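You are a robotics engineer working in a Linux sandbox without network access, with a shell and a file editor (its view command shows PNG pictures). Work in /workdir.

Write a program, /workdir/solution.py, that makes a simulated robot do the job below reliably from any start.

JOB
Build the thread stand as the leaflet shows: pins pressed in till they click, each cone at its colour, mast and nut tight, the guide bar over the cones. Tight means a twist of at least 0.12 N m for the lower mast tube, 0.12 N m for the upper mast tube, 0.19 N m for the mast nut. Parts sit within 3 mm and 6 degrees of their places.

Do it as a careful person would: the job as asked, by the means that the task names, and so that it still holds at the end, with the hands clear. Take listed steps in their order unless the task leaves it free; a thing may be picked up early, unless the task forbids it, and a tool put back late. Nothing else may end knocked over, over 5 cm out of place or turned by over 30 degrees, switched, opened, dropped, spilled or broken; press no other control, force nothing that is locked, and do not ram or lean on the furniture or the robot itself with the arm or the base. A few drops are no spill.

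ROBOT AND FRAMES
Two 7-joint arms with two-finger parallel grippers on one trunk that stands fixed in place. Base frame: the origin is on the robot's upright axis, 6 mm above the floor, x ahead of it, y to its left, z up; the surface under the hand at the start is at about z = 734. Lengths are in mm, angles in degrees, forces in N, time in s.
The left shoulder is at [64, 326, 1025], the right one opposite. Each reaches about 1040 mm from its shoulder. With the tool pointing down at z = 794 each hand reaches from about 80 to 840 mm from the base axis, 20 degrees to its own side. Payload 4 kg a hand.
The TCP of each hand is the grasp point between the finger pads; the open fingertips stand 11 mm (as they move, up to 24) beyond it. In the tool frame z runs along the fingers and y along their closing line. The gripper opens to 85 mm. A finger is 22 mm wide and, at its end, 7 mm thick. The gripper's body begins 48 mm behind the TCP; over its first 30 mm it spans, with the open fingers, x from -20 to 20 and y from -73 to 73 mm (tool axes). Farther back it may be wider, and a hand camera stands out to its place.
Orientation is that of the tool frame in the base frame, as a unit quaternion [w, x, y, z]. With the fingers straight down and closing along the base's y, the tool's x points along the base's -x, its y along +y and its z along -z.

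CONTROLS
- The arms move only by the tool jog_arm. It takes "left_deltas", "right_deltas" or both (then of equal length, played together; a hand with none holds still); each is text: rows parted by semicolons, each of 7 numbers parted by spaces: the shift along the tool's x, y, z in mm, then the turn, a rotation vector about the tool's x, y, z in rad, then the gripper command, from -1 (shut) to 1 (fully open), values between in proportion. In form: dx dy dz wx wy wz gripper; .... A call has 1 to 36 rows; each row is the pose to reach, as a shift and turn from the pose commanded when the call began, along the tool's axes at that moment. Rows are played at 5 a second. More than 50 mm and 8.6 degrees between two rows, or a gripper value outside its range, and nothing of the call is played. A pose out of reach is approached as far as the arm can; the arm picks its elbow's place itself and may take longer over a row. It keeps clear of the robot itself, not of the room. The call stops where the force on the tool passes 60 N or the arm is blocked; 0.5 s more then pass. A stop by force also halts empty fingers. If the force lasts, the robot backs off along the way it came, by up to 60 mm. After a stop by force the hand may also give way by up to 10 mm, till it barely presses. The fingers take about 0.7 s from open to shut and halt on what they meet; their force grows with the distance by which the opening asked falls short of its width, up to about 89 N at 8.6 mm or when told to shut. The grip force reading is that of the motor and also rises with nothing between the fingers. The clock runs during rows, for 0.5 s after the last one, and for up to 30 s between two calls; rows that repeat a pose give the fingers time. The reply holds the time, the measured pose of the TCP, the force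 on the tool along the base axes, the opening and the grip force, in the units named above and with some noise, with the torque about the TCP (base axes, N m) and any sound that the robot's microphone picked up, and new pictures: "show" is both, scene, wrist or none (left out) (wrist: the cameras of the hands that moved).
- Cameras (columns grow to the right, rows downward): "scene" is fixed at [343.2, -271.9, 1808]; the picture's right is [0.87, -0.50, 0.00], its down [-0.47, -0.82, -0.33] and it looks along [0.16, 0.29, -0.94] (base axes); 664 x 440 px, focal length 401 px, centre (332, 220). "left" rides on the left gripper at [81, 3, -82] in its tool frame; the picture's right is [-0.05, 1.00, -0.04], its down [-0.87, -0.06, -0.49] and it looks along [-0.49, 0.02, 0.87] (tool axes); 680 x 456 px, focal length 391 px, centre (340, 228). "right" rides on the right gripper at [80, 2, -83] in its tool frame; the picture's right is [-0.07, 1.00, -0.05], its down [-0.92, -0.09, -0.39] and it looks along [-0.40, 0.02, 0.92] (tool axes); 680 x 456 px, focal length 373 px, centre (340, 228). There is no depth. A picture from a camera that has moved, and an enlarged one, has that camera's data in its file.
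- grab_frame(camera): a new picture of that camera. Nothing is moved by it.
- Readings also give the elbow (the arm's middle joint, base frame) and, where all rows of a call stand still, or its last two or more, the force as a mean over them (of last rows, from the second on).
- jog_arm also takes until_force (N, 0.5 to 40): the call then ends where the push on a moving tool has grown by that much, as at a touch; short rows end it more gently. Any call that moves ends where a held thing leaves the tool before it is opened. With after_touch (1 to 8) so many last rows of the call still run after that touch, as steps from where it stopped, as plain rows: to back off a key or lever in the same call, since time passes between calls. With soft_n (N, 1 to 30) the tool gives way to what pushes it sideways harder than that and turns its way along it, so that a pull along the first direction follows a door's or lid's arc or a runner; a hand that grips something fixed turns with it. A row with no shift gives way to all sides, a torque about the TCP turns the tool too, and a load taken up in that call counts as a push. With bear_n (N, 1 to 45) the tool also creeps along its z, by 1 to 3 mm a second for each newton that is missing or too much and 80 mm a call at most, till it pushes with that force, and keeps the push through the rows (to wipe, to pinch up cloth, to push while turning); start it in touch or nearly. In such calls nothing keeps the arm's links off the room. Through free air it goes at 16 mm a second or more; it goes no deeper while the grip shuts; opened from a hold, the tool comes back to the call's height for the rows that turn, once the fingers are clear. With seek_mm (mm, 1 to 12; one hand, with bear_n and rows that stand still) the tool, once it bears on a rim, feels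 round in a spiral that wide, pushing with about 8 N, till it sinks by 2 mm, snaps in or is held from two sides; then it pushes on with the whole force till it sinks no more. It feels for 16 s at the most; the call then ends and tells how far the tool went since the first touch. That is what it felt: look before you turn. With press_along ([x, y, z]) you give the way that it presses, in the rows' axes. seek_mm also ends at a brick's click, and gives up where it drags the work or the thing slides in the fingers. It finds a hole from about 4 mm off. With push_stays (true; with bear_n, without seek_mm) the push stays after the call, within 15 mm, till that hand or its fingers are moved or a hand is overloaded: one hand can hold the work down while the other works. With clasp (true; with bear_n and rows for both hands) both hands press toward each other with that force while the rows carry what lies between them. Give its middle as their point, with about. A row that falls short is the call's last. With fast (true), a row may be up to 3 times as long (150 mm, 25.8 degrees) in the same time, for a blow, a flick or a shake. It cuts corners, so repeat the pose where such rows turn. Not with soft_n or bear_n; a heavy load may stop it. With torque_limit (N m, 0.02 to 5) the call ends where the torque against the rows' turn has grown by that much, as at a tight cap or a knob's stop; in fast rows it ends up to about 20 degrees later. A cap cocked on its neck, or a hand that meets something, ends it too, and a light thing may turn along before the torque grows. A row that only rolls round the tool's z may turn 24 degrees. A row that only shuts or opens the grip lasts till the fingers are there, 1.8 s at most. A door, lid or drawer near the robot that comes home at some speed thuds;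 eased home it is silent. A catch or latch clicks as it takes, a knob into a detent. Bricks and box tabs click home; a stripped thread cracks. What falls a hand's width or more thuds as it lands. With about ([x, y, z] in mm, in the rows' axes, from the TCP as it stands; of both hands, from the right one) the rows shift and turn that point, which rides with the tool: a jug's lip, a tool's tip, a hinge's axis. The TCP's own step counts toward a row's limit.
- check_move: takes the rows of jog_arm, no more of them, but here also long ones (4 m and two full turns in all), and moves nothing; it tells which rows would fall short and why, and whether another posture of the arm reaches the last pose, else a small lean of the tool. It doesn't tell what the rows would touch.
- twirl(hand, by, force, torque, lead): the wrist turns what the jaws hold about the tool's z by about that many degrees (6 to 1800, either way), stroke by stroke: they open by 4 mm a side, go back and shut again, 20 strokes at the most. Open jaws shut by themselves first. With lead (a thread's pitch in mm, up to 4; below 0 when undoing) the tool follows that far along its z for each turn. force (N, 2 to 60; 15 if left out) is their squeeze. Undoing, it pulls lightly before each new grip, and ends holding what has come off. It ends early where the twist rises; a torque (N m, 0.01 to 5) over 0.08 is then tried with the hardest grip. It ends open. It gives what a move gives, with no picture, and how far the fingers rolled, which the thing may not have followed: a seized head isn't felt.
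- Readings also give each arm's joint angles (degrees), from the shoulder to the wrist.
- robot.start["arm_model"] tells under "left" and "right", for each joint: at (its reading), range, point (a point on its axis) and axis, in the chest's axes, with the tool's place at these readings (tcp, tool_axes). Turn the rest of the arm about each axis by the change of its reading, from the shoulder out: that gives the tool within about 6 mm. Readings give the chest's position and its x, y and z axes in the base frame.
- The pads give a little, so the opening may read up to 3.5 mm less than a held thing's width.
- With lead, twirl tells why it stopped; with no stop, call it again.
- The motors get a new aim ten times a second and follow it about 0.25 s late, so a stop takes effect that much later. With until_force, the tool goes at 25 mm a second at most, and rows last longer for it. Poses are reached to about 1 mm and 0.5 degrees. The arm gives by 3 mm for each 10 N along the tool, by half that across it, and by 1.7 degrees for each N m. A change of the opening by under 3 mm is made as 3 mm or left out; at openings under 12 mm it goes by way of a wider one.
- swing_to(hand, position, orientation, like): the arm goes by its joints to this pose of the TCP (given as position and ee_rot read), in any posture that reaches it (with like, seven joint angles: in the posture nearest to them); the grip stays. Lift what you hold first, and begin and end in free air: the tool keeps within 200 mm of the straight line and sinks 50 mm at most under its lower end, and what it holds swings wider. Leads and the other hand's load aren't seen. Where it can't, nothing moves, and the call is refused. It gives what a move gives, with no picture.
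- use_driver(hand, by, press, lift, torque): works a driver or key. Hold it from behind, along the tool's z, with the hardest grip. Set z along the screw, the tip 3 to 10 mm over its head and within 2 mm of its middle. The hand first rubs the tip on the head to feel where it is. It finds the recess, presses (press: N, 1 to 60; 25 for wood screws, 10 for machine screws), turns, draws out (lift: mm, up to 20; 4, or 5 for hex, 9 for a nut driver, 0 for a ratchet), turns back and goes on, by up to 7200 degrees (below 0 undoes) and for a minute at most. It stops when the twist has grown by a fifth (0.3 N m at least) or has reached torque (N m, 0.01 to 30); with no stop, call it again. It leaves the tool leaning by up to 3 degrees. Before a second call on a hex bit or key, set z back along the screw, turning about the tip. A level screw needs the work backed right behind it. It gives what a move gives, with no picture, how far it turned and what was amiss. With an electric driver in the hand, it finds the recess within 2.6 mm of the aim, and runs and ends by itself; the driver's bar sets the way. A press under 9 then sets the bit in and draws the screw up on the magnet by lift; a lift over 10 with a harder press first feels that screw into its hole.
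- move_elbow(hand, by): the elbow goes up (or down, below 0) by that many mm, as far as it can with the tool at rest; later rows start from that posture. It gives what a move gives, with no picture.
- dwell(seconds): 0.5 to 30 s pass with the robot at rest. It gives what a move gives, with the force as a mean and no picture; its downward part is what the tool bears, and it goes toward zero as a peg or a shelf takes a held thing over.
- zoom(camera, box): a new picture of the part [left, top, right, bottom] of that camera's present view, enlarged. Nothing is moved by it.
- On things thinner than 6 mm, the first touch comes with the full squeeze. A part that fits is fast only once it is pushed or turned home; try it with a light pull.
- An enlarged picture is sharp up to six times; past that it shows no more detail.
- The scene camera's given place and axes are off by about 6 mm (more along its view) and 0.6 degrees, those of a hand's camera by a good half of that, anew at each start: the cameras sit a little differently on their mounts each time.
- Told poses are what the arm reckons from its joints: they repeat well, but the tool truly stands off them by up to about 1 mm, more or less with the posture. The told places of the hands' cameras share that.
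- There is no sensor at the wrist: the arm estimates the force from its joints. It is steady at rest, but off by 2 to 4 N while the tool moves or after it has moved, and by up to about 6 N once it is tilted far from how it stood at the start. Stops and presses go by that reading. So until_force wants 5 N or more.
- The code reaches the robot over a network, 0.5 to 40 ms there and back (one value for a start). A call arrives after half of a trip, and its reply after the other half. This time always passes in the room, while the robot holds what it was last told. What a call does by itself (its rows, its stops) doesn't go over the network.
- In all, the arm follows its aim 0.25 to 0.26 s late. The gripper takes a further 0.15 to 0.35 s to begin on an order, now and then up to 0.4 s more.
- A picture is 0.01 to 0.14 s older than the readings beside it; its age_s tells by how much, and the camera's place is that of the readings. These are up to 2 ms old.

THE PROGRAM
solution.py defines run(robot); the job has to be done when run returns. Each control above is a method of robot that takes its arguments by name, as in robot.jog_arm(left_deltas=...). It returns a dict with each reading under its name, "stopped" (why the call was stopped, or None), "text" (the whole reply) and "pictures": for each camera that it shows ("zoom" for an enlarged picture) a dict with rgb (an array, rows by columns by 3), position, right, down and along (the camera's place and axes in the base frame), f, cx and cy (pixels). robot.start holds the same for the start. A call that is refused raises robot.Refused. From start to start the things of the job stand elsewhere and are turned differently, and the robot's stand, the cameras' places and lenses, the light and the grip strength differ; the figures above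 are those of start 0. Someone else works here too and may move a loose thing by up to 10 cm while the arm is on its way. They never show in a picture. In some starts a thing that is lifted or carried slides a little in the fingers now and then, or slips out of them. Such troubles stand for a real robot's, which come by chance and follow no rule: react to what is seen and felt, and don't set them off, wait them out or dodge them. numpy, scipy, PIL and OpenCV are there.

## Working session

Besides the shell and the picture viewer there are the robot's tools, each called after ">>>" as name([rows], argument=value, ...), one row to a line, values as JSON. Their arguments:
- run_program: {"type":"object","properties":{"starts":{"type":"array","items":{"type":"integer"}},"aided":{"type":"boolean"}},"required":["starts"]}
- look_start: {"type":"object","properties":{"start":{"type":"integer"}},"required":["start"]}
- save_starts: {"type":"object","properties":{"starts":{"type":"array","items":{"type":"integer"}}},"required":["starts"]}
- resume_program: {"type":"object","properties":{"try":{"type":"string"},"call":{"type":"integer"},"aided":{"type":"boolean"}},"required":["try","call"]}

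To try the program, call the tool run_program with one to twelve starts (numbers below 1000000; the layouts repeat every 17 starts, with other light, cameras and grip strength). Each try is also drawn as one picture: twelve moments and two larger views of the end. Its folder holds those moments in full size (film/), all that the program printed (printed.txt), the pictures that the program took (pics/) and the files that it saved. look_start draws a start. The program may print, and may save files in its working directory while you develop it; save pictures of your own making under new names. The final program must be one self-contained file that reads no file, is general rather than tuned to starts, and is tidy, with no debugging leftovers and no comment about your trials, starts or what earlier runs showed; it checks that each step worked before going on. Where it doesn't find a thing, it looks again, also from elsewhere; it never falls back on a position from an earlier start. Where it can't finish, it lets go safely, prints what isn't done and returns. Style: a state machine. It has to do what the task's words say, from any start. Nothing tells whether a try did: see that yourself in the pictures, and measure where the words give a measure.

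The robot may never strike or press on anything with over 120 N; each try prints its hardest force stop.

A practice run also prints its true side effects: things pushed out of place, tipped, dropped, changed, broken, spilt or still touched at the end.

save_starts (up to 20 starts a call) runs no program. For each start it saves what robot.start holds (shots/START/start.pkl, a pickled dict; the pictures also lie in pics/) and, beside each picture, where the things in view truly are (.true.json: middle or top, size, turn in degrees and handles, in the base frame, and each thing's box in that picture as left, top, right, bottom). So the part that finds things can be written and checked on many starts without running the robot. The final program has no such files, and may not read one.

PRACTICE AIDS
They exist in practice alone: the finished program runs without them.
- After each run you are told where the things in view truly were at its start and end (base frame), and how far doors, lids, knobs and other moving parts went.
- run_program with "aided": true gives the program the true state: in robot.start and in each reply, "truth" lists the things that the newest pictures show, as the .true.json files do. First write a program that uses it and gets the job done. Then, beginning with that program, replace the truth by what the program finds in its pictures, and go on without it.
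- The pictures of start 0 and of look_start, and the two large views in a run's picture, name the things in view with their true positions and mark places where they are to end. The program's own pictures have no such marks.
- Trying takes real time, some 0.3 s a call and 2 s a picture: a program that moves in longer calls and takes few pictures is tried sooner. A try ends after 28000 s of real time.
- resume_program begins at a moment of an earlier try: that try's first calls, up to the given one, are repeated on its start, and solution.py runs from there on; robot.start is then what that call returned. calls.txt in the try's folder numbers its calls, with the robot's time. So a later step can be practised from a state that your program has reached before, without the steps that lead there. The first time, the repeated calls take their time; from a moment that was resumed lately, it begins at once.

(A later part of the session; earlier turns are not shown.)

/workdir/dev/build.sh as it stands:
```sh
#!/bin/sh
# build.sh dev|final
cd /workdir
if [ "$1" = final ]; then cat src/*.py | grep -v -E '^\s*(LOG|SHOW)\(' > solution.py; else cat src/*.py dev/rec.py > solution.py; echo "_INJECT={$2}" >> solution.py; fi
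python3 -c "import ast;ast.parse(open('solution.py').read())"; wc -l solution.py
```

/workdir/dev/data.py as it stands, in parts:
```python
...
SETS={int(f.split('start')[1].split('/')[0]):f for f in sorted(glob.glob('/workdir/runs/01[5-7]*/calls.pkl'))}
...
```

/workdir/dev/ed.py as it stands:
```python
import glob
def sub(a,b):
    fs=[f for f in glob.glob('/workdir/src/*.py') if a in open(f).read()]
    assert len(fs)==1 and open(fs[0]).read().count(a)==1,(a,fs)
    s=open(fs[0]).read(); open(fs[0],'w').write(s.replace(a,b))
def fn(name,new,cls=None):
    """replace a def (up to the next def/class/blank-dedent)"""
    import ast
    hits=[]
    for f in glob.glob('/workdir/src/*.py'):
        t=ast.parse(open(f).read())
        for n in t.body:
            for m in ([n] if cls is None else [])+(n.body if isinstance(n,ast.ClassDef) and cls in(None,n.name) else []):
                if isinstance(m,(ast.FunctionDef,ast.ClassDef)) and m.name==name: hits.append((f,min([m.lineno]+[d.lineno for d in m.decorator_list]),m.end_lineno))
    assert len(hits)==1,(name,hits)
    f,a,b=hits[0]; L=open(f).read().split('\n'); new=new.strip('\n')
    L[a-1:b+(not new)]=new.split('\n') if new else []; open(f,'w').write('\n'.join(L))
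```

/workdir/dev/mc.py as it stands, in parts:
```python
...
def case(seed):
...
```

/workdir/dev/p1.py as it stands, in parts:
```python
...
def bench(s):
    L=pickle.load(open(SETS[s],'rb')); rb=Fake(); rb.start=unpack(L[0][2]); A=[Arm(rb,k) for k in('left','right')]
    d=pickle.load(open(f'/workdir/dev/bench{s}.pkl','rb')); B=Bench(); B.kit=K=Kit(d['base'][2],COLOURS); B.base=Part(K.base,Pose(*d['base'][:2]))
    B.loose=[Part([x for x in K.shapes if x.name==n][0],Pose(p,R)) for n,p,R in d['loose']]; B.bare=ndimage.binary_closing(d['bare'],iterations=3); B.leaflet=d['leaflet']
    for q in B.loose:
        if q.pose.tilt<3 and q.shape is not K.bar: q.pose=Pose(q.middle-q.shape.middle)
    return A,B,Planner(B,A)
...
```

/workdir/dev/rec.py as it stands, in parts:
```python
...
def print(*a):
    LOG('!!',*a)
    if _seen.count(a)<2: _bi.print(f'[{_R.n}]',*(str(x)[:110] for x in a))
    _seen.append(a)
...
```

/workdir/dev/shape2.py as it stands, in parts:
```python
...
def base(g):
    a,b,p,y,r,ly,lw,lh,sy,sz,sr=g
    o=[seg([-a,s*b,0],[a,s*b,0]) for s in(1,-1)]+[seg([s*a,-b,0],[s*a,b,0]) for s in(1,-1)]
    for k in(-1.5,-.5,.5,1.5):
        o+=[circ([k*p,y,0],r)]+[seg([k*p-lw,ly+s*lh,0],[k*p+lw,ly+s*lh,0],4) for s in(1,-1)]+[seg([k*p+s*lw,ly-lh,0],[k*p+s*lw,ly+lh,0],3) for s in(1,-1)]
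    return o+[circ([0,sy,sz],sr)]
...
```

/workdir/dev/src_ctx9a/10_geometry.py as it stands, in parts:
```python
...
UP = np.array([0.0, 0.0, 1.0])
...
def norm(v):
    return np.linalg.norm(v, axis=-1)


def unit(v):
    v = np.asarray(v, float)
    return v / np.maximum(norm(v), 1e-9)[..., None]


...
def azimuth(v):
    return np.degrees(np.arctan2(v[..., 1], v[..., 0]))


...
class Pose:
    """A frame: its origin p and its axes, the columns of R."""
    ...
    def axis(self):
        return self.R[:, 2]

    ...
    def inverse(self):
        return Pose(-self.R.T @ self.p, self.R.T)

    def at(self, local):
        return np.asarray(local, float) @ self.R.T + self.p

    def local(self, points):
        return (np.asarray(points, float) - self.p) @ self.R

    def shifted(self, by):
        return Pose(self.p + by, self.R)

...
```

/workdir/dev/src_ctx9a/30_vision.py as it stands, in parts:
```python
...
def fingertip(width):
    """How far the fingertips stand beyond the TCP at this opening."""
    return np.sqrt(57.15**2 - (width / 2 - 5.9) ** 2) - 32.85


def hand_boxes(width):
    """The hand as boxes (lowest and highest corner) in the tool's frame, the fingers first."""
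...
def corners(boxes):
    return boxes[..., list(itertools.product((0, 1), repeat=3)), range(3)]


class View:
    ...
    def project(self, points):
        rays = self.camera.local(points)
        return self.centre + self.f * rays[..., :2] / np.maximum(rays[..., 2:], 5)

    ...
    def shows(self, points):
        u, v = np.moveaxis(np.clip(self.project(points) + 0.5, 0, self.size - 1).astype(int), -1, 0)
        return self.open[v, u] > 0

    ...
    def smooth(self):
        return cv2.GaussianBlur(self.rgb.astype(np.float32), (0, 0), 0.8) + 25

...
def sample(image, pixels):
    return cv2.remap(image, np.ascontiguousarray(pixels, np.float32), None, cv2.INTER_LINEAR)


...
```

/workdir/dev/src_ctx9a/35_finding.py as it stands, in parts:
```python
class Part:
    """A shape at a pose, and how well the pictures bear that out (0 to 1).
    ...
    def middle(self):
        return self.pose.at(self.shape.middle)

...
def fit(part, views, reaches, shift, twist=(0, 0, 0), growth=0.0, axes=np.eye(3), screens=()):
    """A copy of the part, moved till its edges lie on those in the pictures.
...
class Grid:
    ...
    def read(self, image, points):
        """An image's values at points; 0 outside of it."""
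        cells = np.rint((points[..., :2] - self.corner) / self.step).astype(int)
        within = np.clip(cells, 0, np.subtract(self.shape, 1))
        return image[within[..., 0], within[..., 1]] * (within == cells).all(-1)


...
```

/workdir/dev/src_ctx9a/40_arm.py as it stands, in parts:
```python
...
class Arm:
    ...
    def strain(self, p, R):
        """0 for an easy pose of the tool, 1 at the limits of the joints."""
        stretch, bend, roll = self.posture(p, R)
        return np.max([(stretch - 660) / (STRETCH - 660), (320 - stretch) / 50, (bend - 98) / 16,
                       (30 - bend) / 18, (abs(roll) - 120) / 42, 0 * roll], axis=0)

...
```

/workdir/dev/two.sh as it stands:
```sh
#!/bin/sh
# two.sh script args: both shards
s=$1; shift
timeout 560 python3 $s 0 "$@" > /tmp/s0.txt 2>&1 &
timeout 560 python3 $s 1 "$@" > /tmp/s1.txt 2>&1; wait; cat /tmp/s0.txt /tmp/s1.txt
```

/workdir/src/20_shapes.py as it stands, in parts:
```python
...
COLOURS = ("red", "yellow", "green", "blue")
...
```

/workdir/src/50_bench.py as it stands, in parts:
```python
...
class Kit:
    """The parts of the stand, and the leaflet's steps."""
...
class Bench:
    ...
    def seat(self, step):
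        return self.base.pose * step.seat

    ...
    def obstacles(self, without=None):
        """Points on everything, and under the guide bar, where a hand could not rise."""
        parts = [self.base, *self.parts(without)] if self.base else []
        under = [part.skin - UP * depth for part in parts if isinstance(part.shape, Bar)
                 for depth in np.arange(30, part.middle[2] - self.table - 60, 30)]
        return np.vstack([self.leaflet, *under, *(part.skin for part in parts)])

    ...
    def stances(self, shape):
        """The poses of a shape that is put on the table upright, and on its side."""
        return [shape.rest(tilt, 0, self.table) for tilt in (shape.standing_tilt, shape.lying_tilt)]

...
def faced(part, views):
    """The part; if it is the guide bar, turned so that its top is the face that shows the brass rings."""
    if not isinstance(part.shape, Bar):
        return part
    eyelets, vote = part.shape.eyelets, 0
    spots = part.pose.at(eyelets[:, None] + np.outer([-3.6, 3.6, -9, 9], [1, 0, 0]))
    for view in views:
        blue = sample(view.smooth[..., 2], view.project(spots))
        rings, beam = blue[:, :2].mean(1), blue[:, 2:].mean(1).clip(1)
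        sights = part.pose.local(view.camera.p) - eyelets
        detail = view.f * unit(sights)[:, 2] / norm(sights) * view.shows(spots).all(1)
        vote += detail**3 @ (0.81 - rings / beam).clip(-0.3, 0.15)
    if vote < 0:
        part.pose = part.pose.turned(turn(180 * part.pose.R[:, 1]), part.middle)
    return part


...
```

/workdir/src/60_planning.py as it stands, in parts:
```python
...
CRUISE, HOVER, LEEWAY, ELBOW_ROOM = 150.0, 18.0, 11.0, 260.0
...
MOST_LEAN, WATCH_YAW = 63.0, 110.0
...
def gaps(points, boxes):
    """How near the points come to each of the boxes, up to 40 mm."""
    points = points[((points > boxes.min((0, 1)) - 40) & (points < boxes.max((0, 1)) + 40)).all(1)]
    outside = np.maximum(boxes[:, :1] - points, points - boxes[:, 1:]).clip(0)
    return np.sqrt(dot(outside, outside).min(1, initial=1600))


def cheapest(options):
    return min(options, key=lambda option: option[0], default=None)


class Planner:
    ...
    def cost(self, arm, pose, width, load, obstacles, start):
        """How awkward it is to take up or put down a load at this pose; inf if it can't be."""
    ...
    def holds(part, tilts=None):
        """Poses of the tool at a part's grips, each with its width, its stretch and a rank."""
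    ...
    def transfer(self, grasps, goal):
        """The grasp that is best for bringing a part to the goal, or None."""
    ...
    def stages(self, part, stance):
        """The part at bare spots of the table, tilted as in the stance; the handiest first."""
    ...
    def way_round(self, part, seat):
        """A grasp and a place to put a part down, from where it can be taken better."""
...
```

```bash
cd /workdir && grep -n "def hand_boxes" -A22 src/30_vision.py && grep -n "def fingertip" -A5 src/30_vision.py
cat > /tmp/t2.py <<'E'
import sys; sys.argv=['x','0','1']
exec(open('/workdir/dev/mc.py').read())
s,A,B,P,st,part,on=case(9); sh=part.shape
print(part.pose.tilt, part.middle, B.table)
skin=part.skin; ground=max(skin[:,2].min(),B.table-.5)
for pose,width,stretch,rank in P.holds(part):
    if rank: continue
    if abs(pose.R[2,1])>.3 or -pose.axis[2]<np.cos(np.radians(MOST_LEAN)): continue
    boxes,tip=hand_boxes(width+LEEWAY),fingertip(width)
    lack=ground+1.5-pose.at(corners(hand_boxes(width)[:2]))[...,2].min()
    pose=pose.shifted(UP*max(0,lack)); x,_,z=pose.local(stretch).T
    bite=np.minimum(tip-z,11-abs(x)).max()
    load=Part(sh,pose.inverse()*part.pose)
    print(round(180-pose.tilt), (part.pose.inverse()*pose).axis.round(2), 'lack',round(lack,1),'bite',round(bite,1),'gap',gaps(pose.local(skin),boxes).round(1), [round(float(a.strain(pose.p,pose.R)),2) for a in A],[round(float(P.cost(a,pose,width,load,B.obstacles(part),a.pose)),1) for a in A])
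E
timeout 100 python3 /tmp/t2.py
```

```text
14:def hand_boxes(width):
15-    """The hand as boxes (lowest and highest corner) in the tool's frame, the fingers first."""
16-    y, z = min(width, OPEN) / 2, fingertip(min(width, OPEN))
17-    finger = np.array([[(-11, y, z - 16), (11, y + 7.6, z)],
18-                       [(-11, y, z - 37), (11, y + 14, z - 16)],
19-                       [(-19.5, y, z - 57), (19.5, y + 33, z - 37)],
20-                       [(-19.5, 8 + y / 5, -48), (19.5, 56 + y / 2.5, z - 57)]])
21-    fingers = np.stack([finger, np.sort(finger * [1, -1, 1], 1)], 1).reshape(-1, 2, 3)
22-    palm, body = [(-20, -73, -78), (20, 73, -48)], [(-42, -48, -140), (42, 48, -76)]
23-    camera, wrist = [(40, -32, -175), (120, 32, -64)], [(-70, -50, -360), (50, 50, -95)]
24-    return np.vstack([fingers, [palm, body, camera, wrist]])
25-
26-
27-def corners(boxes):
28-    return boxes[..., list(itertools.product((0, 1), repeat=3)), range(3)]
29-
30-
31-class View:
32-    """A picture from a hand's camera."""
33-
34-    def __init__(self, arm, picture):
35-        self.arm, self.tool, self.hinges, self.width = arm, arm.told, arm.hinges, arm.width
36-        self.rgb, self.told = np.asarray(picture["rgb"], np.uint8), camera_pose(picture)
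9:def fingertip(width):
10-    """How far the fingertips stand beyond the TCP at this opening."""
11-    return np.sqrt(57.15**2 - (width / 2 - 5.9) ** 2) - 32.85
12-
13-
14-def hand_boxes(width):
176.30000000000004 [666.84  22.39 749.45] 743.4853173931864
4 [0. 0. 1.] lack 0.3 bite 9.7 gap [ 4.8  4.8  9.7  9.7 26.1 26.1 40.  40.  40.  40.  40.  40. ] [0.6, 0.89] [inf, inf]
4 [ 0. -0.  1.] lack 0.3 bite 9.7 gap [ 4.8  4.8  9.7  9.7 26.1 26.1 40.  40.  40.  40.  40.  40. ] [1.09, 0.89] [inf, inf]
14 [0.   0.17 0.98] lack 3.8 bite 8.2 gap [ 5.4  5.4  9.   9.  27.3 27.3 40.  40.  40.  40.  40.  40. ] [1.46, 1.57] [inf, inf]
6 [-0.   -0.17  0.98] lack 2.6 bite 9.3 gap [ 4.2  4.2  9.   9.  22.5 22.5 40.  40.  40.  40.  40.  40. ] [1.03, 0.31] [inf, 1.0]
24 [0.   0.34 0.94] lack 6.9 bite 7.2 gap [ 5.7  5.7  8.1  8.1 24.  24.  40.  40.  40.  40.  40.  40. ] [2.28, 2.23] [inf, inf]
16 [-0.   -0.34  0.94] lack 6.0 bite 7.8 gap [ 2.8  2.8  8.6  8.6 19.5 19.5 38.3 38.2 40.  40.  40.  40. ] [0.88, 0.05] [2.3, 0.3]
34 [0.   0.5  0.87] lack 9.5 bite 6.9 gap [ 5.7  5.7  6.9  6.9 19.7 19.7 38.4 38.4 40.  40.  40.  40. ] [3.05, 2.88] [inf, inf]
26 [-0.   -0.5   0.87] lack 8.9 bite 6.8 gap [ 3.1  3.1  7.9  7.9 15.7 15.6 33.5 33.5 40.  40.  40.  40. ] [0.67, 0.0] [2.2, 0.9]
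44 [0.   0.64 0.77] lack 11.5 bite 7.1 gap [ 5.6  5.6  5.6  5.6 14.7 14.7 33.3 33.3 40.  40.  40.  40. ] [3.76, 3.48] [inf, inf]
36 [-0.   -0.64  0.77] lack 11.2 bite 6.4 gap [ 5.5  5.5  7.   7.  11.1 11.3 28.3 28.3 40.  40.  40.  40. ] [0.98, 0.0] [inf, inf]
54 [0.   0.77 0.64] lack 12.8 bite 7.2 gap [ 5.   5.   4.4  4.4  9.2  9.2 28.2 28.2 40.  40.  40.  40. ] [4.38, 4.02] [inf, inf]
46 [-0.   -0.77  0.64] lack 12.8 bite 6.5 gap [ 5.7  5.7  5.9  5.7  6.5  6.5 23.1 23.1 36.2 40.  40.  40. ] [0.14, 0.0] [inf, inf]
56 [-0.   -0.87  0.5 ] lack 13.8 bite 7.1 gap [ 5.7  5.7  3.7  3.7  3.5  3.9 18.7 18.6 31.7 40.  40.  40. ] [-0.0, 0.0] [inf, inf]
56 [-0.   -0.87  0.5 ] lack 13.8 bite 7.1 gap [ 5.7  5.7  3.7  3.7  3.9  3.5 18.6 18.7 31.7 40.  40.  40. ] [1.27, 0.57] [inf, inf]
46 [-0.   -0.77  0.64] lack 12.8 bite 6.5 gap [ 5.7  5.7  5.7  5.9  6.5  6.5 23.1 23.1 36.2 40.  40.  40. ] [1.01, 0.16] [inf, inf]
54 [0.   0.77 0.64] lack 12.8 bite 7.2 gap [ 5.   5.   4.4  4.4  9.2  9.2 28.2 28.2 40.  40.  40.  40. ] [4.38, 4.02] [inf, inf]
36 [-0.   -0.64  0.77] lack 11.2 bite 6.4 gap [ 5.5  5.5  7.   7.  11.3 11.1 28.3 28.3 40.  40.  40.  40. ] [0.98, -0.0] [inf, inf]
44 [0.   0.64 0.77] lack 11.5 bite 7.1 gap [ 5.6  5.6  5.6  5.6 14.7 14.7 33.3 33.3 40.  40.  40.  40. ] [3.76, 3.48] [inf, inf]
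26 [-0.   -0.5   0.87] lack 8.9 bite 6.8 gap [ 3.1  3.1  7.9  7.9 15.6 15.7 33.5 33.5 40.  40.  40.  40. ] [0.67, -0.0] [inf, inf]
34 [0.   0.5  0.87] lack 9.5 bite 6.9 gap [ 5.7  5.7  6.9  6.9 19.7 19.7 38.4 38.4 40.  40.  40.  40. ] [3.05, 2.88] [inf, inf]
16 [-0.   -0.34  0.94] lack 6.0 bite 7.8 gap [ 2.8  2.8  8.6  8.6 19.5 19.5 38.2 38.3 40.  40.  40.  40. ] [0.0, -0.0] [0.2, 0.2]
24 [0.   0.34 0.94] lack 6.9 bite 7.2 gap [ 5.7  5.7  8.1  8.1 24.  24.  40.  40.  40.  40.  40.  40. ] [2.28, 2.23] [inf, inf]
6 [-0.   -0.17  0.98] lack 2.6 bite 9.3 gap [ 4.2  4.2  9.   9.  22.5 22.5 40.  40.  40.  40.  40.  40. ] [0.0, 0.22] [0.2, 1.1]
14 [0.   0.17 0.98] lack 3.8 bite 8.2 gap [ 5.4  5.4  9.   9.  27.3 27.3 40.  40.  40.  40.  40.  40. ] [1.46, 1.57] [inf, inf]
```

```bash
cd /workdir && cat > /tmp/e.py <<'E'
exec(open('/workdir/dev/ed.py').read())
fn('way_round', '''    def way_round(self, part, seat):
        """A grasp and a place to put a part down, from where it can be taken better."""
        def spots(part, stance):
            return itertools.islice(self.stages(part, stance), 10 if stance.tilt < 1 else 60)

        def options(grasps, stance, then):
            for stage in spots(part, stance):
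                grasp = onward = self.transfer(grasps, stage.pose)
                if grasp and then:
                    goals = [seat] if then is seat else (spot.pose for spot in spots(stage, then))
                    bring = functools.partial(self.transfer, self.grasps(stage))
                    onward = next(filter(None, map(bring, goals)), None)
                if onward:
                    yield grasp.cost + onward.cost, grasp, stage.pose

        shape = part.shape
        upright, flat = self.bench.stances(shape)
        plans = [(upright, seat)] if not shape.slim or part.pose.tilt < 5 else []
        plans += [(flat, seat)] if shape.slim else [(flat, upright), (part.pose, flat)]
        for stance, then in [*plans, (part.pose, None)]:
            grasps = self.grasps(part, rough=not then)
            option = grasps and cheapest(itertools.islice(options(grasps, stance, then), 4))
            if option:
                return option[1:]
        return None, None
''', cls='Planner')
E
cp -r src dev/src_ctx10a; python3 /tmp/e.py && sed -n '/def way_round/,/def clear/p' src/60_planning.py | head -40 && timeout 200 dev/two.sh dev/mc.py 70 bar
```

```text
    def way_round(self, part, seat):
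        """A grasp and a place to put a part down, from where it can be taken better."""
        def spots(part, stance):
            return itertools.islice(self.stages(part, stance), 10 if stance.tilt < 1 else 60)

        def options(grasps, stance, then):
            for stage in spots(part, stance):
                grasp = onward = self.transfer(grasps, stage.pose)
                if grasp and then:
                    goals = [seat] if then is seat else (spot.pose for spot in spots(stage, then))
                    bring = functools.partial(self.transfer, self.grasps(stage))
                    onward = next(filter(None, map(bring, goals)), None)
                if onward:
                    yield grasp.cost + onward.cost, grasp, stage.pose

        shape = part.shape
        upright, flat = self.bench.stances(shape)
        plans = [(upright, seat)] if not shape.slim or part.pose.tilt < 5 else []
        plans += [(flat, seat)] if shape.slim else [(flat, upright), (part.pose, flat)]
        for stance, then in [*plans, (part.pose, None)]:
            grasps = self.grasps(part, rough=not then)
            option = grasps and cheapest(itertools.islice(options(grasps, stance, then), 4))
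            if option:
                return option[1:]
        return None, None

    def clear(self, arm, pose, obstacles, margin):
seed 14 L20 guide bar on=True loc=[-17. -30. 100.] tilt 176 az 62 reach 702: stage@176 5.9 False stage@90 3.9 False stage@4 4.1 False seat 1.5 14s
seed 28 L28 guide bar on=True loc=[ 9. 22. 95.] tilt 176 az -62 reach 650: stage@90 8.4 False stage@4 2.7 False seat 2.4 8s
seed 72 L35 guide bar on=True loc=[17.  6. 96.] tilt 4 az 16 reach 556: seat 2.4 0s
seed 74 L21 guide bar on=True loc=[ 5. -8. 96.] tilt 176 az -45 reach 514: stage@90 3.4 False stage@4 2.9 False seat 0.9 11s
seed 76 L27 guide bar on=True loc=[-39.  11.  95.] tilt 4 az -61 reach 671: stage@4 4.4 False seat 0.8 1s
seed 100 L30 guide bar on=True loc=[70. 43. 97.] tilt 4 az -149 reach 619: seat 0.9 0s
seed 104 L29 guide bar on=True loc=[  9. -13.  97.] tilt 4 az 174 reach 539: seat 2.0 0s
seed 108 L17 guide bar on=False loc=[136.  80. -10.] tilt 176 az 54 reach 609: stage@176 0.3 False stage@176 0.2 False stage@176 0.2 False stage@176 0.2 False 106s
bar 8 ok 0.88 stages 1.38 t 17.5 max 106
seed 5 L28 guide bar on=True loc=[-69.   8.  95.] tilt 176 az -61 reach 576: stage@90 5.6 False stage@4 2.7 False seat 2.4 9s
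seed 9 L24 guide bar on=False loc=[ 36. 119. -10.] tilt 176 az -43 reach 680: stage@176 0.8 False stage@176 0.3 False stage@176 0.2 False stage@176 0.2 False 48s
seed 13 L32 guide bar on=False loc=[-38. 209. -12.] tilt 176 az -123 reach 419: stage@90 4.3 False stage@4 3.0 False seat 0.8 17s
bar 3 ok 0.67 stages 2.33 t 24.3 max 48
```

```bash
cd /workdir && cat > /tmp/t.py <<'E'
import sys; seed=int(sys.argv[1]); sys.argv=['x','0','1']
exec(open('/workdir/dev/mc.py').read())
s,A,B,P,st,part,on=case(seed); sh=part.shape
up,flat=B.stances(sh)
g,stage=P.way_round(part,B.seat(st)); part.pose=stage; print(part.middle, azimuth(stage.R[:,0]), B.base.middle)
gs=P.grasps(part)
for stage in itertools.islice(P.stages(part,flat),60):
    g=P.transfer(gs,stage.pose)
    if not g: continue
    G=P.grasps(stage); ups=list(itertools.islice(P.stages(stage,up),60)); o=[P.transfer(G,u.pose) for u in ups]
    print(stage.middle.round(),round(azimuth(stage.pose.R[:,0])),g and round(g.cost,1),len(G),sorted({(x.arm.side[0],round(180-x.pose.tilt),round((stage.pose.inverse()*x.pose).axis[2],1).item(),int(np.sign(x.pose.R[2,0]))) for x in G if 180-x.pose.tilt>25}),len(ups),sum(map(bool,o)))
E
(timeout 200 python3 /tmp/t.py 9 > /tmp/a.txt &  timeout 200 python3 /tmp/t.py 108 > /tmp/b.txt; wait; cat /tmp/a.txt /tmp/b.txt | cut -c1-400)
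```

```text
[522.   270.   749.45] -42.21313334271655 [635.93 142.61 760.1 ]
[826. 126. 767.] 120 2.8 7 [('l', 30, 0.5, -1), ('l', 30, 0.5, 1), ('l', 40, 0.6, -1), ('l', 40, 0.6, 1), ('l', 50, 0.8, 1), ('l', 60, 0.9, 1), ('r', 40, 0.6, 1)] 21 0
[506.   142.   739.61] -40.28019384948937 [641.06  27.6  750.25]
[522.  78. 757.] 30 3.9 24 [('l', 30, 0.5, -1), ('l', 30, 0.5, 1), ('l', 40, 0.6, -1), ('r', 30, 0.5, -1), ('r', 30, 0.5, 1), ('r', 40, 0.6, -1), ('r', 40, 0.6, 1), ('r', 50, 0.8, 1)] 28 0
[522. 158. 757.] 150 4.0 27 [('l', 30, -0.5, -1), ('l', 30, -0.5, 1), ('l', 30, 0.5, -1), ('l', 30, 0.5, 1), ('l', 40, -0.6, 1), ('l', 40, 0.6, -1), ('l', 40, 0.6, 1), ('l', 50, -0.8, 1), ('l', 50, 0.8, 1), ('r', 30, 0.5, -1), ('r', 30, 0.5, 1), ('r', 40, 0.6, -1), ('r', 40, 0.6, 1)] 28 0
[458. 142. 757.] -90 5.0 24 [('l', 30, -0.5, -1), ('l', 30, 0.5, -1), ('l', 40, 0.6, -1), ('r', 30, -0.5, -1), ('r', 30, -0.5, 1), ('r', 40, -0.6, 1), ('r', 50, -0.8, 1)] 28 0
```

```bash
cd /workdir; timeout 200 dev/two.sh dev/mc.py 80 pin tube holder cone nut | grep -v -E "seat [0-9.]+ [0-9]+s$" | cut -c1-220; cat dev/sv2.py; cat dev/f1.py | head -30; ls runs
```

```text
seed 10 L30 mast nut on=True loc=[-54.  13.  13.] tilt 90 az 158 reach 566: FAIL grasps=0 4s
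tube 6 ok 1.00 stages 0.00 t 1.2 max 2
nut 2 ok 0.50 stages 0.00 t 2.6 max 4
cone 2 ok 1.00 stages 0.50 t 13.3 max 26
holder 6 ok 1.00 stages 1.67 t 5.8 max 9
pin 4 ok 1.00 stages 0.25 t 3.0 max 10
pin 4 ok 1.00 stages 0.50 t 4.3 max 11
cone 4 ok 1.00 stages 0.50 t 8.5 max 17
holder 3 ok 1.00 stages 2.00 t 7.5 max 9
tube 1 ok 1.00 stages 1.00 t 5.5 max 6
nut 1 ok 1.00 stages 0.00 t 0.3 max 0
# replays the first survey of logged runs: sv2.py shard glob...
exec(open('/workdir/dev/data.py').read())
def LOG(*a): pass
for d in sorted(sum([glob.glob('runs/'+g) for g in sys.argv[2:]],[]))[int(sys.argv[1])::2]:
    f=open(d+'/calls.pks','rb'); n=int(re.search(r'\[(\d+) \S+\] size',open(d+'/log.txt').read())[1]); L=[pickle.load(f) for _ in range(n+1)]
    rb=Fake(); rb.start=unpack(L[0][2]); b=Builder(rb); V=views_of(L,b.arms,0,n); b.look_all_over=lambda:V; b.surveys=1; t=time.time(); b.survey(); B=b.bench
    s=lambda P:' '.join(f"{p.shape.name.replace('cone h','h').replace('mast n','n')[:2]}{p.score*100:.0f}"+(f'/{p.pose.tilt:.0f}' if p.pose.tilt>6 else '') for p in P)
    print(d[5:],s(B.loose),'|',s(B.suspects),'%.0fs'%(time.time()-t),flush=True)
# kinematic dry run of the state machine
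exec(open('/workdir/dev/p1.py').read())
class FR:
    class Refused(Exception): pass
    def __init__(s,start): s.start=start; s.r=dict(start); s.t=0; s.B=None
    def pose(s,k): return Pose(s.r[k+'_position'],Rotation.from_quat(np.roll(s.r[k+'_ee_rot'],-1)).as_matrix())
    def set(s,k,P):
        a=s.B.arms[k=='right']; s.r[k+'_position']=P.p; s.r[k+'_ee_rot']=np.roll(Rotation.from_matrix(P.R).as_quat(),1); s.r[k+'_joint angles']=[0,20,0,70,0,80,-a.sign*a.posture(P.p,P.R)[2]]
    def rows(s,kw):
        k='left' if 'left_deltas' in kw else 'right'; R=np.array([[float(x) for x in r.split()] for r in kw[k+'_deltas'].split(';')]); assert len(R)<=36
        return k,R,[s.pose(k)*Pose(r[:3],turn(np.degrees(r[3:6]))) for r in R]
    def check_move(s,**kw):
        k,R,P=s.rows(kw); a=s.B.arms[k=='right']; m=max(a.strain(p.p,p.R) for p in P)
        if m>1.2: LOG('!!check',m,[np.round(a.posture(p.p,p.R)) for p in P if a.strain(p.p,p.R)==m][0])
        return {'text':'every row is in reach' if m<=1.2 else ''}
    def jog_arm(s,**kw):
        k,R,P=s.rows(kw); f=3 if kw.get('fast') else 1; B=s.B
        for a,b in zip([s.pose(k)]+P,P): assert norm(a.p-b.p)<50*f and np.degrees(Rotation.from_matrix(a.R.T@b.R).magnitude())<8.6*f,(a.p,b.p)
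        s.set(k,P[-1]); s.t+=len(R)/5+.5; w=(R[-1,6]+1)*42.5
        if 'until_force' in kw and B.arm.load: s.set(k,B.place)
        s.r[k+'_width']=w or (B.grasp.width if B.grasp else 7.6); return {**s.r,'stopped':None,'text':'snap','heard':'snap' if 'bear_n' in kw else None}
    def swing_to(s,hand,position,orientation,like): s.set(hand,Pose(position,Rotation.from_quat(np.roll(orientation,-1)).as_matrix())); return s.r
    def twirl(s,**k): return {**s.r,'stopped':'torque asked for','fingers rolled':2}
class _R: last=collections.defaultdict(int)
class FV:
    camera=Pose()
    def blank(*a): pass
    def sees(*a): return True
Arm.snap=lambda *a:FV()
def fit(part,*a,**k): p=Part(part.shape,part.pose); p.support=.6; p.score=.6-1e-4*abs(wrap(azimuth(p.pose.R[:,0])-yaw0)); return p
003_start4
006_start15
007_start15
008_start15
009_start15
010_start15
011_start15
012_start15
013_start15
014_start15
015_start18
015_start2
016_start17
016_start20
016_start21
016_start22
016_start23
016_start24
016_start25
016_start26
017_start19
017_start25
017_start26
017_start27
017_start28
017_start29
017_start30
017_start31
017_start32
017_start33
017_start35
018_start15
018_start23
019_start15
019_start23
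020_start21
020_start23
020_start24
021_start121
021_start129
021_start130
021_start135
022_start121
022_start124
022_start130
022_start140
023_start124
023_start129
023_start130
023_start140
024_start137
024_start138
024_start149
024_start150
025_start153
025_start156
025_start161
025_start162
026_start199
026_start202
026_start204
026_start210
027_start190
027_start195
027_start196
027_start197
027_start198
027_start199
027_start201
027_start204
028_start200
028_start203
028_start205
028_start206
028_start208
028_start209
028_start211
028_start219
029_start203
030_start203
031_start206
032_start206
```

```bash
cd /workdir && cat dev/data.py; cat dev/sv.py; python3 -c "
import pickle; d=pickle.load(open('dev/bench20.pkl','rb')); print(d.keys())"; ls -la runs/032_start206 | head -20; find runs -name 'calls*' -size +1M | xargs ls -la | awk '{print $5,$9}' | column -c 200
```

```text
import glob,pickle,sys,time,os
for f in sorted(glob.glob('/workdir/src/*.py')): exec(compile(open(f).read(),f,'exec'))
np.set_printoptions(precision=2,suppress=True,linewidth=220)
cv2.setNumThreads(1)
def unpack(r):
    if isinstance(r,str): return r
    r=dict(r); r['pictures']={k:{**p,'rgb':cv2.imdecode(p['png'],1)} for k,p in r['pictures'].items()}; return r
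class Fake: pass
SETS={int(f.split('start')[1].split('/')[0]):f for f in sorted(glob.glob('/workdir/runs/01[5-7]*/calls.pkl'))}
SETS.pop(33)
def load(s,cal=True):
    f=SETS.get(s,s); L=pickle.load(open(f,'rb')); rb=Fake(); rb.start=unpack(L[0][2]); A=[Arm(rb,k) for k in('left','right')]; V=[]; T=[]
    for n,kw,r,t in L:
        if isinstance(r,str): continue
        for x in r.get('truth') or []:
            if not any(y['name']==x['name'] and norm(np.subtract(y['centre'],x['centre']))<15 for y in T): T.append(x)
        if 'left_position' in r:
            for a in A: a.read(r)
        if n=='grab_frame': a=A[kw['camera']=='right']; V.append(View(a,unpack(r)['pictures'][a.side]))
    pts=None; c=f.replace('calls.pkl','cal.pkl')
    if cal:
        if not os.path.exists(c): pts=calibrate(A,V); pickle.dump(([a.lens_error for a in A],pts),open(c,'wb'))
        e,pts=pickle.load(open(c,'rb'))
        for a,x in zip(A,e): a.lens_error=x
        for v in V: v.place_camera()
    return A,V,T,pts
def overlay(v,parts,crop=None,sc=1,reach=1):
    im=v.rgb[...,::-1].copy(); o=np.zeros(2)
    if crop is not None:
        c,h=crop; h=h*v.f/v.camera.local(c)[2]; o=v.project(c)-h; sc=sc/(2*h)
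        im=cv2.warpAffine(im,np.array([[sc,0,-o[0]*sc],[0,sc,-o[1]*sc]]),(int(round(2*h*sc)),)*2,flags=cv2.INTER_CUBIC)
    for p in parts:
        if not v.sees(p): continue
        m=Misfit(v,p,reach)
        for q,(e,a,l) in zip((v.project(m.points)-o)*sc,m.table):
            if l>0: cv2.circle(im,tuple(np.round(q*16).astype(int)),14,(0,255,0) if a*np.exp(-e*e)>.3 else (0,0,255),-1,cv2.LINE_AA,4)
    return im
def mosaic(ims,cols,f='/workdir/v/a.png'):
    ims=list(ims); ims+=[ims[0]*0]*(-len(ims)%cols); cv2.imwrite(f,np.vstack([np.hstack(ims[i:i+cols]) for i in range(0,len(ims),cols)]))
def truthparts(s,V,T):
    p,R,z=pickle.load(open(SETS[s].replace('calls','base'),'rb')); out=[Part(Base(z),Pose(p,R))]
    K=[(Lathe(c,CONE,c,z),c+' th') for c in COLOURS]+[(Lathe('hold',HOLDER,'black',z),'holder'),(Lathe('up',UPPER,'brass',z),'upper'),(Lathe('low',LOWER,'steel',z),'lower'),(Lathe('pin',PIN,'steel',z),'spool pin'),(Lathe('nut',NUT,'black',z),'nut')]
    for sh,key in K: out+=[Part(sh,Pose(x['centre']-sh.middle)) for x in T if key in x['name'] and 'board' not in x['name'] and x['tilt']==0]
    return out

def LOG(*a): print(*a)
def SHOW(*a): pass
def calls(run):
    L=[]; d=glob.glob(f'/workdir/runs/{run}')[0]
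    for g in sorted(glob.glob(d+'/calls.pks*')):
        f=open(g,'rb')
        while True:
            try: L.append(pickle.load(f))
            except Exception: break
    m=re.findall(r"^_RESUME=\('[^']*',(\d+)\)",open(d+'/solution.py').read(),re.M)
    return [('pad',{},'',0)]*(int(m[-1]) if m else 0)+L
def views_of(L,A,a,b):
    V=[]
    for i,(n,kw,r,t) in enumerate(L[:b+1]):
        if isinstance(r,str): continue
        if 'left_position' in r and i>=a-40:
            for x in A: x.read(r)
        if n in('grab_frame','zoom') and i>=a and kw['camera']!='scene': x=A[kw['camera']=='right']; V.append(View(x,list(unpack(r)['pictures'].values())[0])); V[-1].n=i
    return V
def state(run,n):
    class U(pickle.Unpickler):
        def persistent_load(s,k): return globals().get(k)
    b=U(open(sorted(glob.glob(f'/workdir/runs/{run}/state{n:04d}*'))[0],'rb')).load()
    for s in b.bench.kit.shapes:
        if isinstance(s,Lathe): s.girth=max(5,.7*s.radius_at(s.length/2)); s.core=s.middle+np.linspace(-UP,UP,11)*max(0,s.length/2-1.5*s.girth)
        else: s.core=np.array([p for _,p in s.spots])
    b.bench.__dict__.setdefault('suspects',[]); return b
_state0=state
def state(run,n):
    b=_state0(run,n); K=b.bench.kit; N=Kit(K.size,[c.name.split()[0] for c in K.cones])
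    for s,t in zip(K.shapes+[K.base],N.shapes+[N.base]): s.__dict__.update(t.__dict__)
    return b
Step.buried=False
Step.begun=False
exec(open('/workdir/dev/data.py').read())
run='026_start199'; L=calls(run); b=state(run,75); B=b.bench; V=views_of(L,b.arms,0,75)
print([(p.shape.name,p.middle.round(),round(p.score,2),round(p.pose.tilt)) for p in B.suspects])
T=np.array([547,576,766.]); p=Part(B.kit.holder,Pose(T-B.kit.holder.middle)); W=[v for v in V if v.sees(p)]
f=B.fit_freely(B.kit.holder,p.pose,V); print(len(W),f.score,f.support,f.middle,f.pose.tilt)
print([round(fit(p,[v],(1,1),(.3,.3,.3)).score,2) for v in W])
S=Search(V); print([WORK_AREA.read(S.share('black',z),T) for z in (760,764,768,772)])
q=[s for s in B.suspects if s.shape is B.kit.holder]
print(cKDTree(B.leaflet).query([s.middle for s in q]))
ims=[overlay(v,[f],(T,40),220) for v in W][:6]; ims+=[ims[0]*0]*(6-len(ims))
ims+=[overlay(v,q[:1],(q[0].middle,50),220) for v in views_of(L,b.arms,140,147)]
mosaic(ims,6)
dict_keys(['base', 'loose', 'bare', 'leaflet', 'cal'])
total 1216
drwxr-xr-x  3 agent agent    4096 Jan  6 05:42 .
drwxr-xr-x 84 agent agent    4096 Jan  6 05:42 ..
-rw-r--r--  1 agent agent      16 Jan  1  1970 calls.txt
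drwxr-xr-x  2 agent agent    4096 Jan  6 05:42 film
-rw-r--r--  1 agent agent 1223450 Jan  1  1970 film.png
-rw-r--r--  1 agent agent       0 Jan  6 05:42 printed.txt
-rw-r--r--  1 agent agent      25 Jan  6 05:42 solution.py
bash: column: command not found
```

```bash
cd /workdir && ls runs/028_start205 | head -8; ls runs/028_start205/pics | head -6; ls runs/028_start205/pics | wc -l; cat > /tmp/v.py <<'E'
exec(open('/workdir/dev/data.py').read())
def vote(part,views):
    eyelets=part.shape.eyelets; spots=part.pose.at(eyelets[:,None]+np.outer([-3.6,3.6,-9,9],[1,0,0])); a=b=0
    for view in views:
        blue=sample(view.smooth[...,2],view.project(spots)); rings,beam=blue[:,:2].mean(1),blue[:,2:].mean(1).clip(1)
        s=part.pose.local(view.camera.p)-eyelets; d=view.f*unit(s)[:,2]/norm(s)*view.shows(spots).all(1)
        a+=d**3@(.81-rings/beam).clip(-.3,.15); b+=abs(d**3).sum()
    return round(a/b,3),round(b,1)
for s in [s for s in sorted(SETS) if s not in(2,18)][int(sys.argv[1])::2]:
    A,V,T,_=load(s); d=pickle.load(open(f'/workdir/dev/bench{s}.pkl','rb')); K=Kit(d['base'][2],COLOURS)
    p=[Part(K.bar,Pose(p,R)) for n,p,R in d['loose'] if n=='guide bar'][0]
    q=fit(p,V,(2,3,2,1.5,1,1),(2,2,2),(2,2,2)); print(s,round(q.score,2),round(q.pose.tilt,1),vote(q,V),flush=True)
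E
timeout 300 dev/two.sh /tmp/v.py; timeout 500 dev/two.sh dev/sv2.py '023_*'
```

```text
calls.txt
film.png
log.txt
printed.txt
show0092.jpg
show0095.jpg
show0101.jpg
show0111.jpg
0
17 0.69 3.7 (np.float64(0.142), np.float64(8.5))
20 0.64 1.8 (np.float64(0.136), np.float64(8.3))
22 0.59 5.0 (np.float64(0.128), np.float64(20.0))
24 0.64 2.2 (np.float64(0.114), np.float64(8.5))
26 0.53 2.2 (np.float64(0.069), np.float64(11.6))
28 0.67 4.5 (np.float64(0.116), np.float64(10.0))
30 0.68 5.1 (np.float64(0.092), np.float64(15.9))
32 0.7 4.7 (np.float64(0.149), np.float64(16.2))
19 0.58 1.3 (np.float64(0.146), np.float64(11.8))
21 0.69 4.0 (np.float64(0.148), np.float64(16.8))
23 0.67 4.1 (np.float64(0.127), np.float64(17.7))
25 0.7 4.5 (np.float64(0.149), np.float64(14.4))
27 0.52 4.3 (np.float64(0.11), np.float64(4.6))
29 0.64 4.3 (np.float64(0.104), np.float64(11.5))
31 0.64 5.0 (np.float64(0.128), np.float64(3.0))
35 0.68 0.8 (np.float64(0.138), np.float64(15.9))
023_start124 re56 ye50 bl50 up57 lo54 ho63 ho61 ho60 ho58 gu71 pi51 nu77 gr46/75 | pi40 pi40 pi39 pi30 39s
023_start130 re52 ye48 gr55 bl54 up55 lo55 ho62 ho61 ho52 gu73 pi47 nu78 ho60/20 | pi38 pi38 pi37 pi25 pi20 60s
Traceback (most recent call last):
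  File "/workdir/dev/sv2.py", line 5, in <module>
    f=open(d+'/calls.pks','rb'); n=int(re.search(r'\[(\d+) \S+\] size',open(d+'/log.txt').read())[1]); L=[pickle.load(f) for _ in range(n+1)]
FileNotFoundError: [Errno 2] No such file or directory: 'runs/023_start129/calls.pks'ls: cannot access 'runs/028_start205/pics': No such file or directory
ls: cannot access 'runs/028_start205/pics': No such file or directory
```

```bash
cd /workdir && cat > /tmp/e.py <<'E'
exec(open('/workdir/dev/ed.py').read())
sub('''    """The part; if it is the guide bar, turned so that its top is the face that shows the brass rings."""''',
'''    """The part; if it is the guide bar, turned so that its top is the face that shows the brass rings.

    Where the pictures show too little detail, its top is taken to be up."""''')
sub("eyelets, vote = part.shape.eyelets, 0\n", "eyelets, vote = part.shape.eyelets, 0.6 * part.pose.axis[2]\n")
E
python3 /tmp/e.py; cat dev/rec.py; timeout 250 python3 dev/f1.py 0 28 28 | tail -3 & timeout 250 python3 dev/f1.py 0 19 19 | tail -3; wait
```

```text
# ---- recorder (development only)
import pickle as _pk, time as _tm, builtins as _bi
cv2.setNumThreads(1)
def _pack(r):
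    r=dict(r); r['pictures']={k:{**{a:b for a,b in p.items() if a!='rgb'},'png':cv2.imencode('.png',np.ascontiguousarray(p['rgb']))[1]} for k,p in (r.get('pictures') or {}).items()}; return r
class _Rec:
    def __init__(s,robot): s._r=robot; s.Refused=robot.Refused; s.start=robot.start; s.n=0; s.sim=0; s.t0=_tm.time(); s.f=open('calls.pks','wb'); s.put(('start',{},_pack(robot.start),0))
    def put(s,x):
        if s.f.tell()>30e6: s.f.close(); s.f=open(f'calls.pks{s.n:04d}','wb')
        _pk.dump(x,s.f); s.f.flush()
    def __getattr__(s,name):
        def call(**kw):
            t=_tm.time(); s.n+=1
            if s.n>1500 or t-s.t0>5700: raise RuntimeError('dev guard')
            try: r=_inject(s._r,kw) if name=='jog_arm' and _due(kw) else getattr(s._r,name)(**kw)
            except s.Refused as e: s.put((name,kw,str(e),0)); raise
            s.sim=r.get('time_s',s.sim); s.put((name,kw,_pack(r),_tm.time()-t))
            if name=='check_move' and 'every row' not in r['text']: LOG('CHECK',r['text'][-330:].replace('\n',' '))
            if r.get('heard') not in(None,'snap'): LOG('HEARD',r['heard'])
            for x in r.get('truth') or []: _T[:]=[y for y in _T if not(y['name']==x['name'] and norm(np.subtract(y['centre'],x['centre']))<12)]+[{**x,'n':s.n}]
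            s.last=r
            return r
        return call
_T=[]; _state=['']; _dropped=set(); _rng=np.random.default_rng()
def _barlog():
    b=_B.bench; st=b.kit.steps[-2]; seat=b.seat(st); far=_B.other(_B.arm).snap(seat.at(st.shape.middle)-UP*60,190)
    p=max((fit(Part(st.shape,seat*Pose(R=turn(UP*a))),[far],(5,3,2,1,1),(1,1,1),(2,2,3)) for a in range(-20,11,5)),key=lambda p:p.score)
    LOG('barlog',p.score,azimuth(seat.R.T@p.pose.R[:,0]),[(x['name'][:12],x['yaw'],x['tilt']) for x in _T if x['n']==_R.n and any(k in x['name'] for k in('guide bar','stand base','tube','nut')) and 'board' not in x['name']])
_count=collections.Counter(); _LATE=False
def _due(kw):
    a=_B.arm; k=a.side+'_deltas'
    if not(_state[0]=='carry' and k in kw): return False
    if _LATE:
        end=a.pose.at([float(x) for x in kw[k].split(';')[-1].split()[:3]])
        if _B.stage or kw[k].count(';')<2 or norm((end-_B.place.p)[:2])>14 or _count[_B.step]+_rng.random()>_INJECT.get(_B.step.number,0): return False
        _count[_B.step]+=1; _B.step.tries=0; _B.setbacks=0; _B.step.tries=1; return True
    return kw[k].count(';')>8 and _B.step not in _dropped and (_dropped.add(_B.step) or _rng.random()<_INJECT.get(_B.step.number,0))
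def _inject(rb,kw):
    k=_B.arm.side+'_deltas'; rows=kw[k].split(';'); n=int(len(rows)*_rng.uniform(.4,.95))
    if _LATE: rows+=rows[-1:]*3; n=max(3,len(rows)-int(_rng.integers(2,11)))
    rows=[r if i<n-3 else ' '.join(r.split()[:6]+[str(min(1,(_B.arm.width+14)/42.5-1))]) for i,r in enumerate(rows[:n])]
    rb.jog_arm(**{k:';'.join((rows+rows[-1:]*2)[:36])}); r=dict(rb.jog_arm(**{k:'0 0 0 0 0 0 -1'})); r['stopped']='INJECTED DROP of the '+_B.step.shape.name; return r
def LOG(*a):
    a=[f'{x:.2f}' if isinstance(x,float) else x for x in a]
    if a[0]=='>' and a[1] in('recover','choose','search','inspect'): _dump(a[1])
    if a[0]=='search' and _B.step: a=[*a,'TRUTH',[(x['name'][:10],x['centre'],x['tilt']) for x in _T if x['n']>_R.n-16 and 'board' not in x['name'] and {'pin':'pin','cone holder':'holder','mast nut':'nut'}.get(_B.step.shape.name,_B.step.shape.name[:3]+'' if _B.step.number!=5 else _B.step.shape.name.split()[0]+' th') in x['name'] and all(norm(p.middle-x['centre'])>6 for p in _B.bench.parts())]]
    if a[0]=='>': _state[0]=a[1]
    if a[0]=='>': _bi.print(f'>{a[1]}',end=' ',file=_log,flush=True)
    else: _bi.print(f'[{_R.n} {_R.sim:.0f}/{_tm.time()-_R.t0:.0f}s]',*a,file=_log,flush=True)
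def SHOW(views,parts):
    ims=[]
    for v in views:
        im=v.rgb[...,::-1].copy()
        for p in parts:
            if not v.shows(p.skin).any(): continue
            m=Misfit(v,p,.7)
            for q,(e,a,l) in zip(v.project(m.points),m.table):
                if l>0: cv2.circle(im,tuple(np.round(q*16).astype(int).tolist()),12,(0,255,0) if a*np.exp(-e*e)>.3 else (255,0,255),-1,cv2.LINE_AA,4)
        im[cv2.Canny(v.open*255,50,100)>0]=(255,255,0)
        ims.append(cv2.resize(im,(680,456)))
    if ims: cv2.imwrite(f'show{_R.n:04d}.jpg',np.hstack(ims))
_seen=[]
def print(*a):
    LOG('!!',*a)
    if _seen.count(a)<2: _bi.print(f'[{_R.n}]',*(str(x)[:110] for x in a))
    _seen.append(a)
def _dump(tag):
    b=_B; keep=b.robot; b.robot=None
    for a in b.arms: a.robot=None
    class P(_pk.Pickler):
        def persistent_id(s,o):
            if isinstance(o,type) and globals().get(o.__name__) is o: return o.__name__
            if isinstance(o,View): return 'None'
    try: P(open(f'state{_R.n:04d}_{tag}.pkl','wb')).dump(b)
    except Exception as e: _bi.print('dump',repr(e),file=_log)
    b.robot=keep
    for a in b.arms: a.robot=keep
def run(robot):
    global _R,_log,_B
    np.set_printoptions(precision=1,suppress=True,linewidth=200,legacy='1.25')
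    _R=_Rec(robot); _log=open('log.txt','w')
    if not _RESUME: _B=Builder(_R); return _B.run()
    import glob
    class U(_pk.Unpickler):
        def persistent_load(s,k): return globals().get(k)
    f=sorted(glob.glob(f'/workdir/runs/{_RESUME[0]}/state{_RESUME[1]:04d}*'))[0]; _B=U(open(f,'rb')).load(); _R.n=_RESUME[1]
    for x in (_B,*_B.arms): x.robot=_R
    K=_B.bench.kit; N=Kit(K.size,[c.name.split()[0] for c in K.cones])
    for a,b in zip(K.shapes+[K.base],N.shapes+[N.base]): a.__dict__.update(b.__dict__)
    def begin(self): return getattr(self,f.split('_')[-1][:-4])
    Builder.begin=begin; _B.run()
_RESUME=None
The thread stand is built.
28: ('drag', (65, array([-61.08,  22.23,   0.  ])), array([653.2 ,  75.62, 748.89])) piL1.6 piL0.9 piL0.7 piL0.7 loR2.2 loL0.8 hoL0.7 hoL1.3 hoL0.2 hoL1.1 blR1.4 grR0.7 yeR1.0 reR0.2 upR2.0 upL1.4 guL0.9 nuR2.7 nuL1.5 sim 543s real 22s
The thread stand is built.
19: piR2.1 piL2.5 piL1.8 piL1.7 loR0.4 hoR0.9 hoR1.4 hoR2.6 hoL1.5 blR0.5 grR4.9>ST grR0.2 yeR0.1 reR0.1 upR0.1 guL1.2>ST guR1.2 nuR0.2 sim 583s real 31s
```

```bash
cd /workdir && cp -r src dev/src_ctx10b && dev/build.sh dev && echo "_RESUME=('028_start206',787)" >> solution.py && ls runs/028_start206/state0787*
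```

```text
2294 solution.py
runs/028_start206/state0787_search.pkl
```

>>> resume_program(try="028_start206", call=787)

```text
start 206: the program ran to its end; ended at 1960 s after 284 calls; force stops 0; side effects: none; picture: runs/033_start206/film.png
truly, at the start (base frame, mm): thread stand base middle [634.0, -195.0, 752.0], turned 69.0 degrees; cone holder middle [623.0, 221.0, 763.0], turned -108.0 degrees; red thread cone middle [450.0, -564.0, 790.0], turned 93.0 degrees; cone holder middle [625.0, 139.0, 763.0], turned 70.0 degrees; yellow thread cone middle [469.0, -484.0, 790.0], turned -5.0 degrees; cone holder middle [639.0, 63.0, 763.0], turned 103.0 degrees; green thread cone middle [606.0, -722.0, 760.0], turned 164.0 degrees; cone holder middle [626.0, 2.0, 763.0], turned -77.0 degrees; blue thread cone middle [678.0, -495.0, 790.0], turned 57.0 degrees; thread guide bar middle [782.0, 113.0, 755.0], turned -101.0 degrees; spool pin middle [691.0, 179.0, 788.0], turned 3.0 degrees; spool pin middle [693.0, 140.0, 788.0], turned 166.0 degrees; spool pin middle [696.0, 101.0, 788.0], turned 7.0 degrees; spool pin middle [691.0, 35.0, 786.0], turned -147.0 degrees; lower mast tube middle [631.0, -432.0, 801.0], turned -13.0 degrees; upper mast tube middle [572.0, -406.0, 809.0], turned 145.0 degrees
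truly, at the end (base frame, mm): thread stand base middle [634.0, -195.0, 752.0], turned 69.0 degrees; cone holder middle [685.0, -111.0, 774.0], turned -169.0 degrees; red thread cone middle [615.0, -290.0, 806.0], turned 132.0 degrees; cone holder middle [662.0, -171.0, 774.0], turned -91.0 degrees; yellow thread cone middle [639.0, -232.0, 806.0], turned 13.0 degrees; green thread cone middle [664.0, -171.0, 806.0], turned 32.0 degrees; blue thread cone middle [686.0, -111.0, 806.0], turned 80.0 degrees; thread guide bar middle [548.0, -70.0, 745.0], turned 70.0 degrees; lower mast tube middle [602.0, -182.0, 810.0], turned 149.0 degrees; upper mast tube middle [602.0, -182.0, 915.0], turned 168.0 degrees; mast nut middle [478.0, -390.0, 755.0], turned -94.0 degrees; thread cone board middle [556.0, -492.0, 747.0], turned -101.0 degrees
[944] Setback: the left arm stopped in row 5 (left hand): the held thing left the tool; the commanded pose is now th
[1071] Not done: guide bar, mast nut.
```

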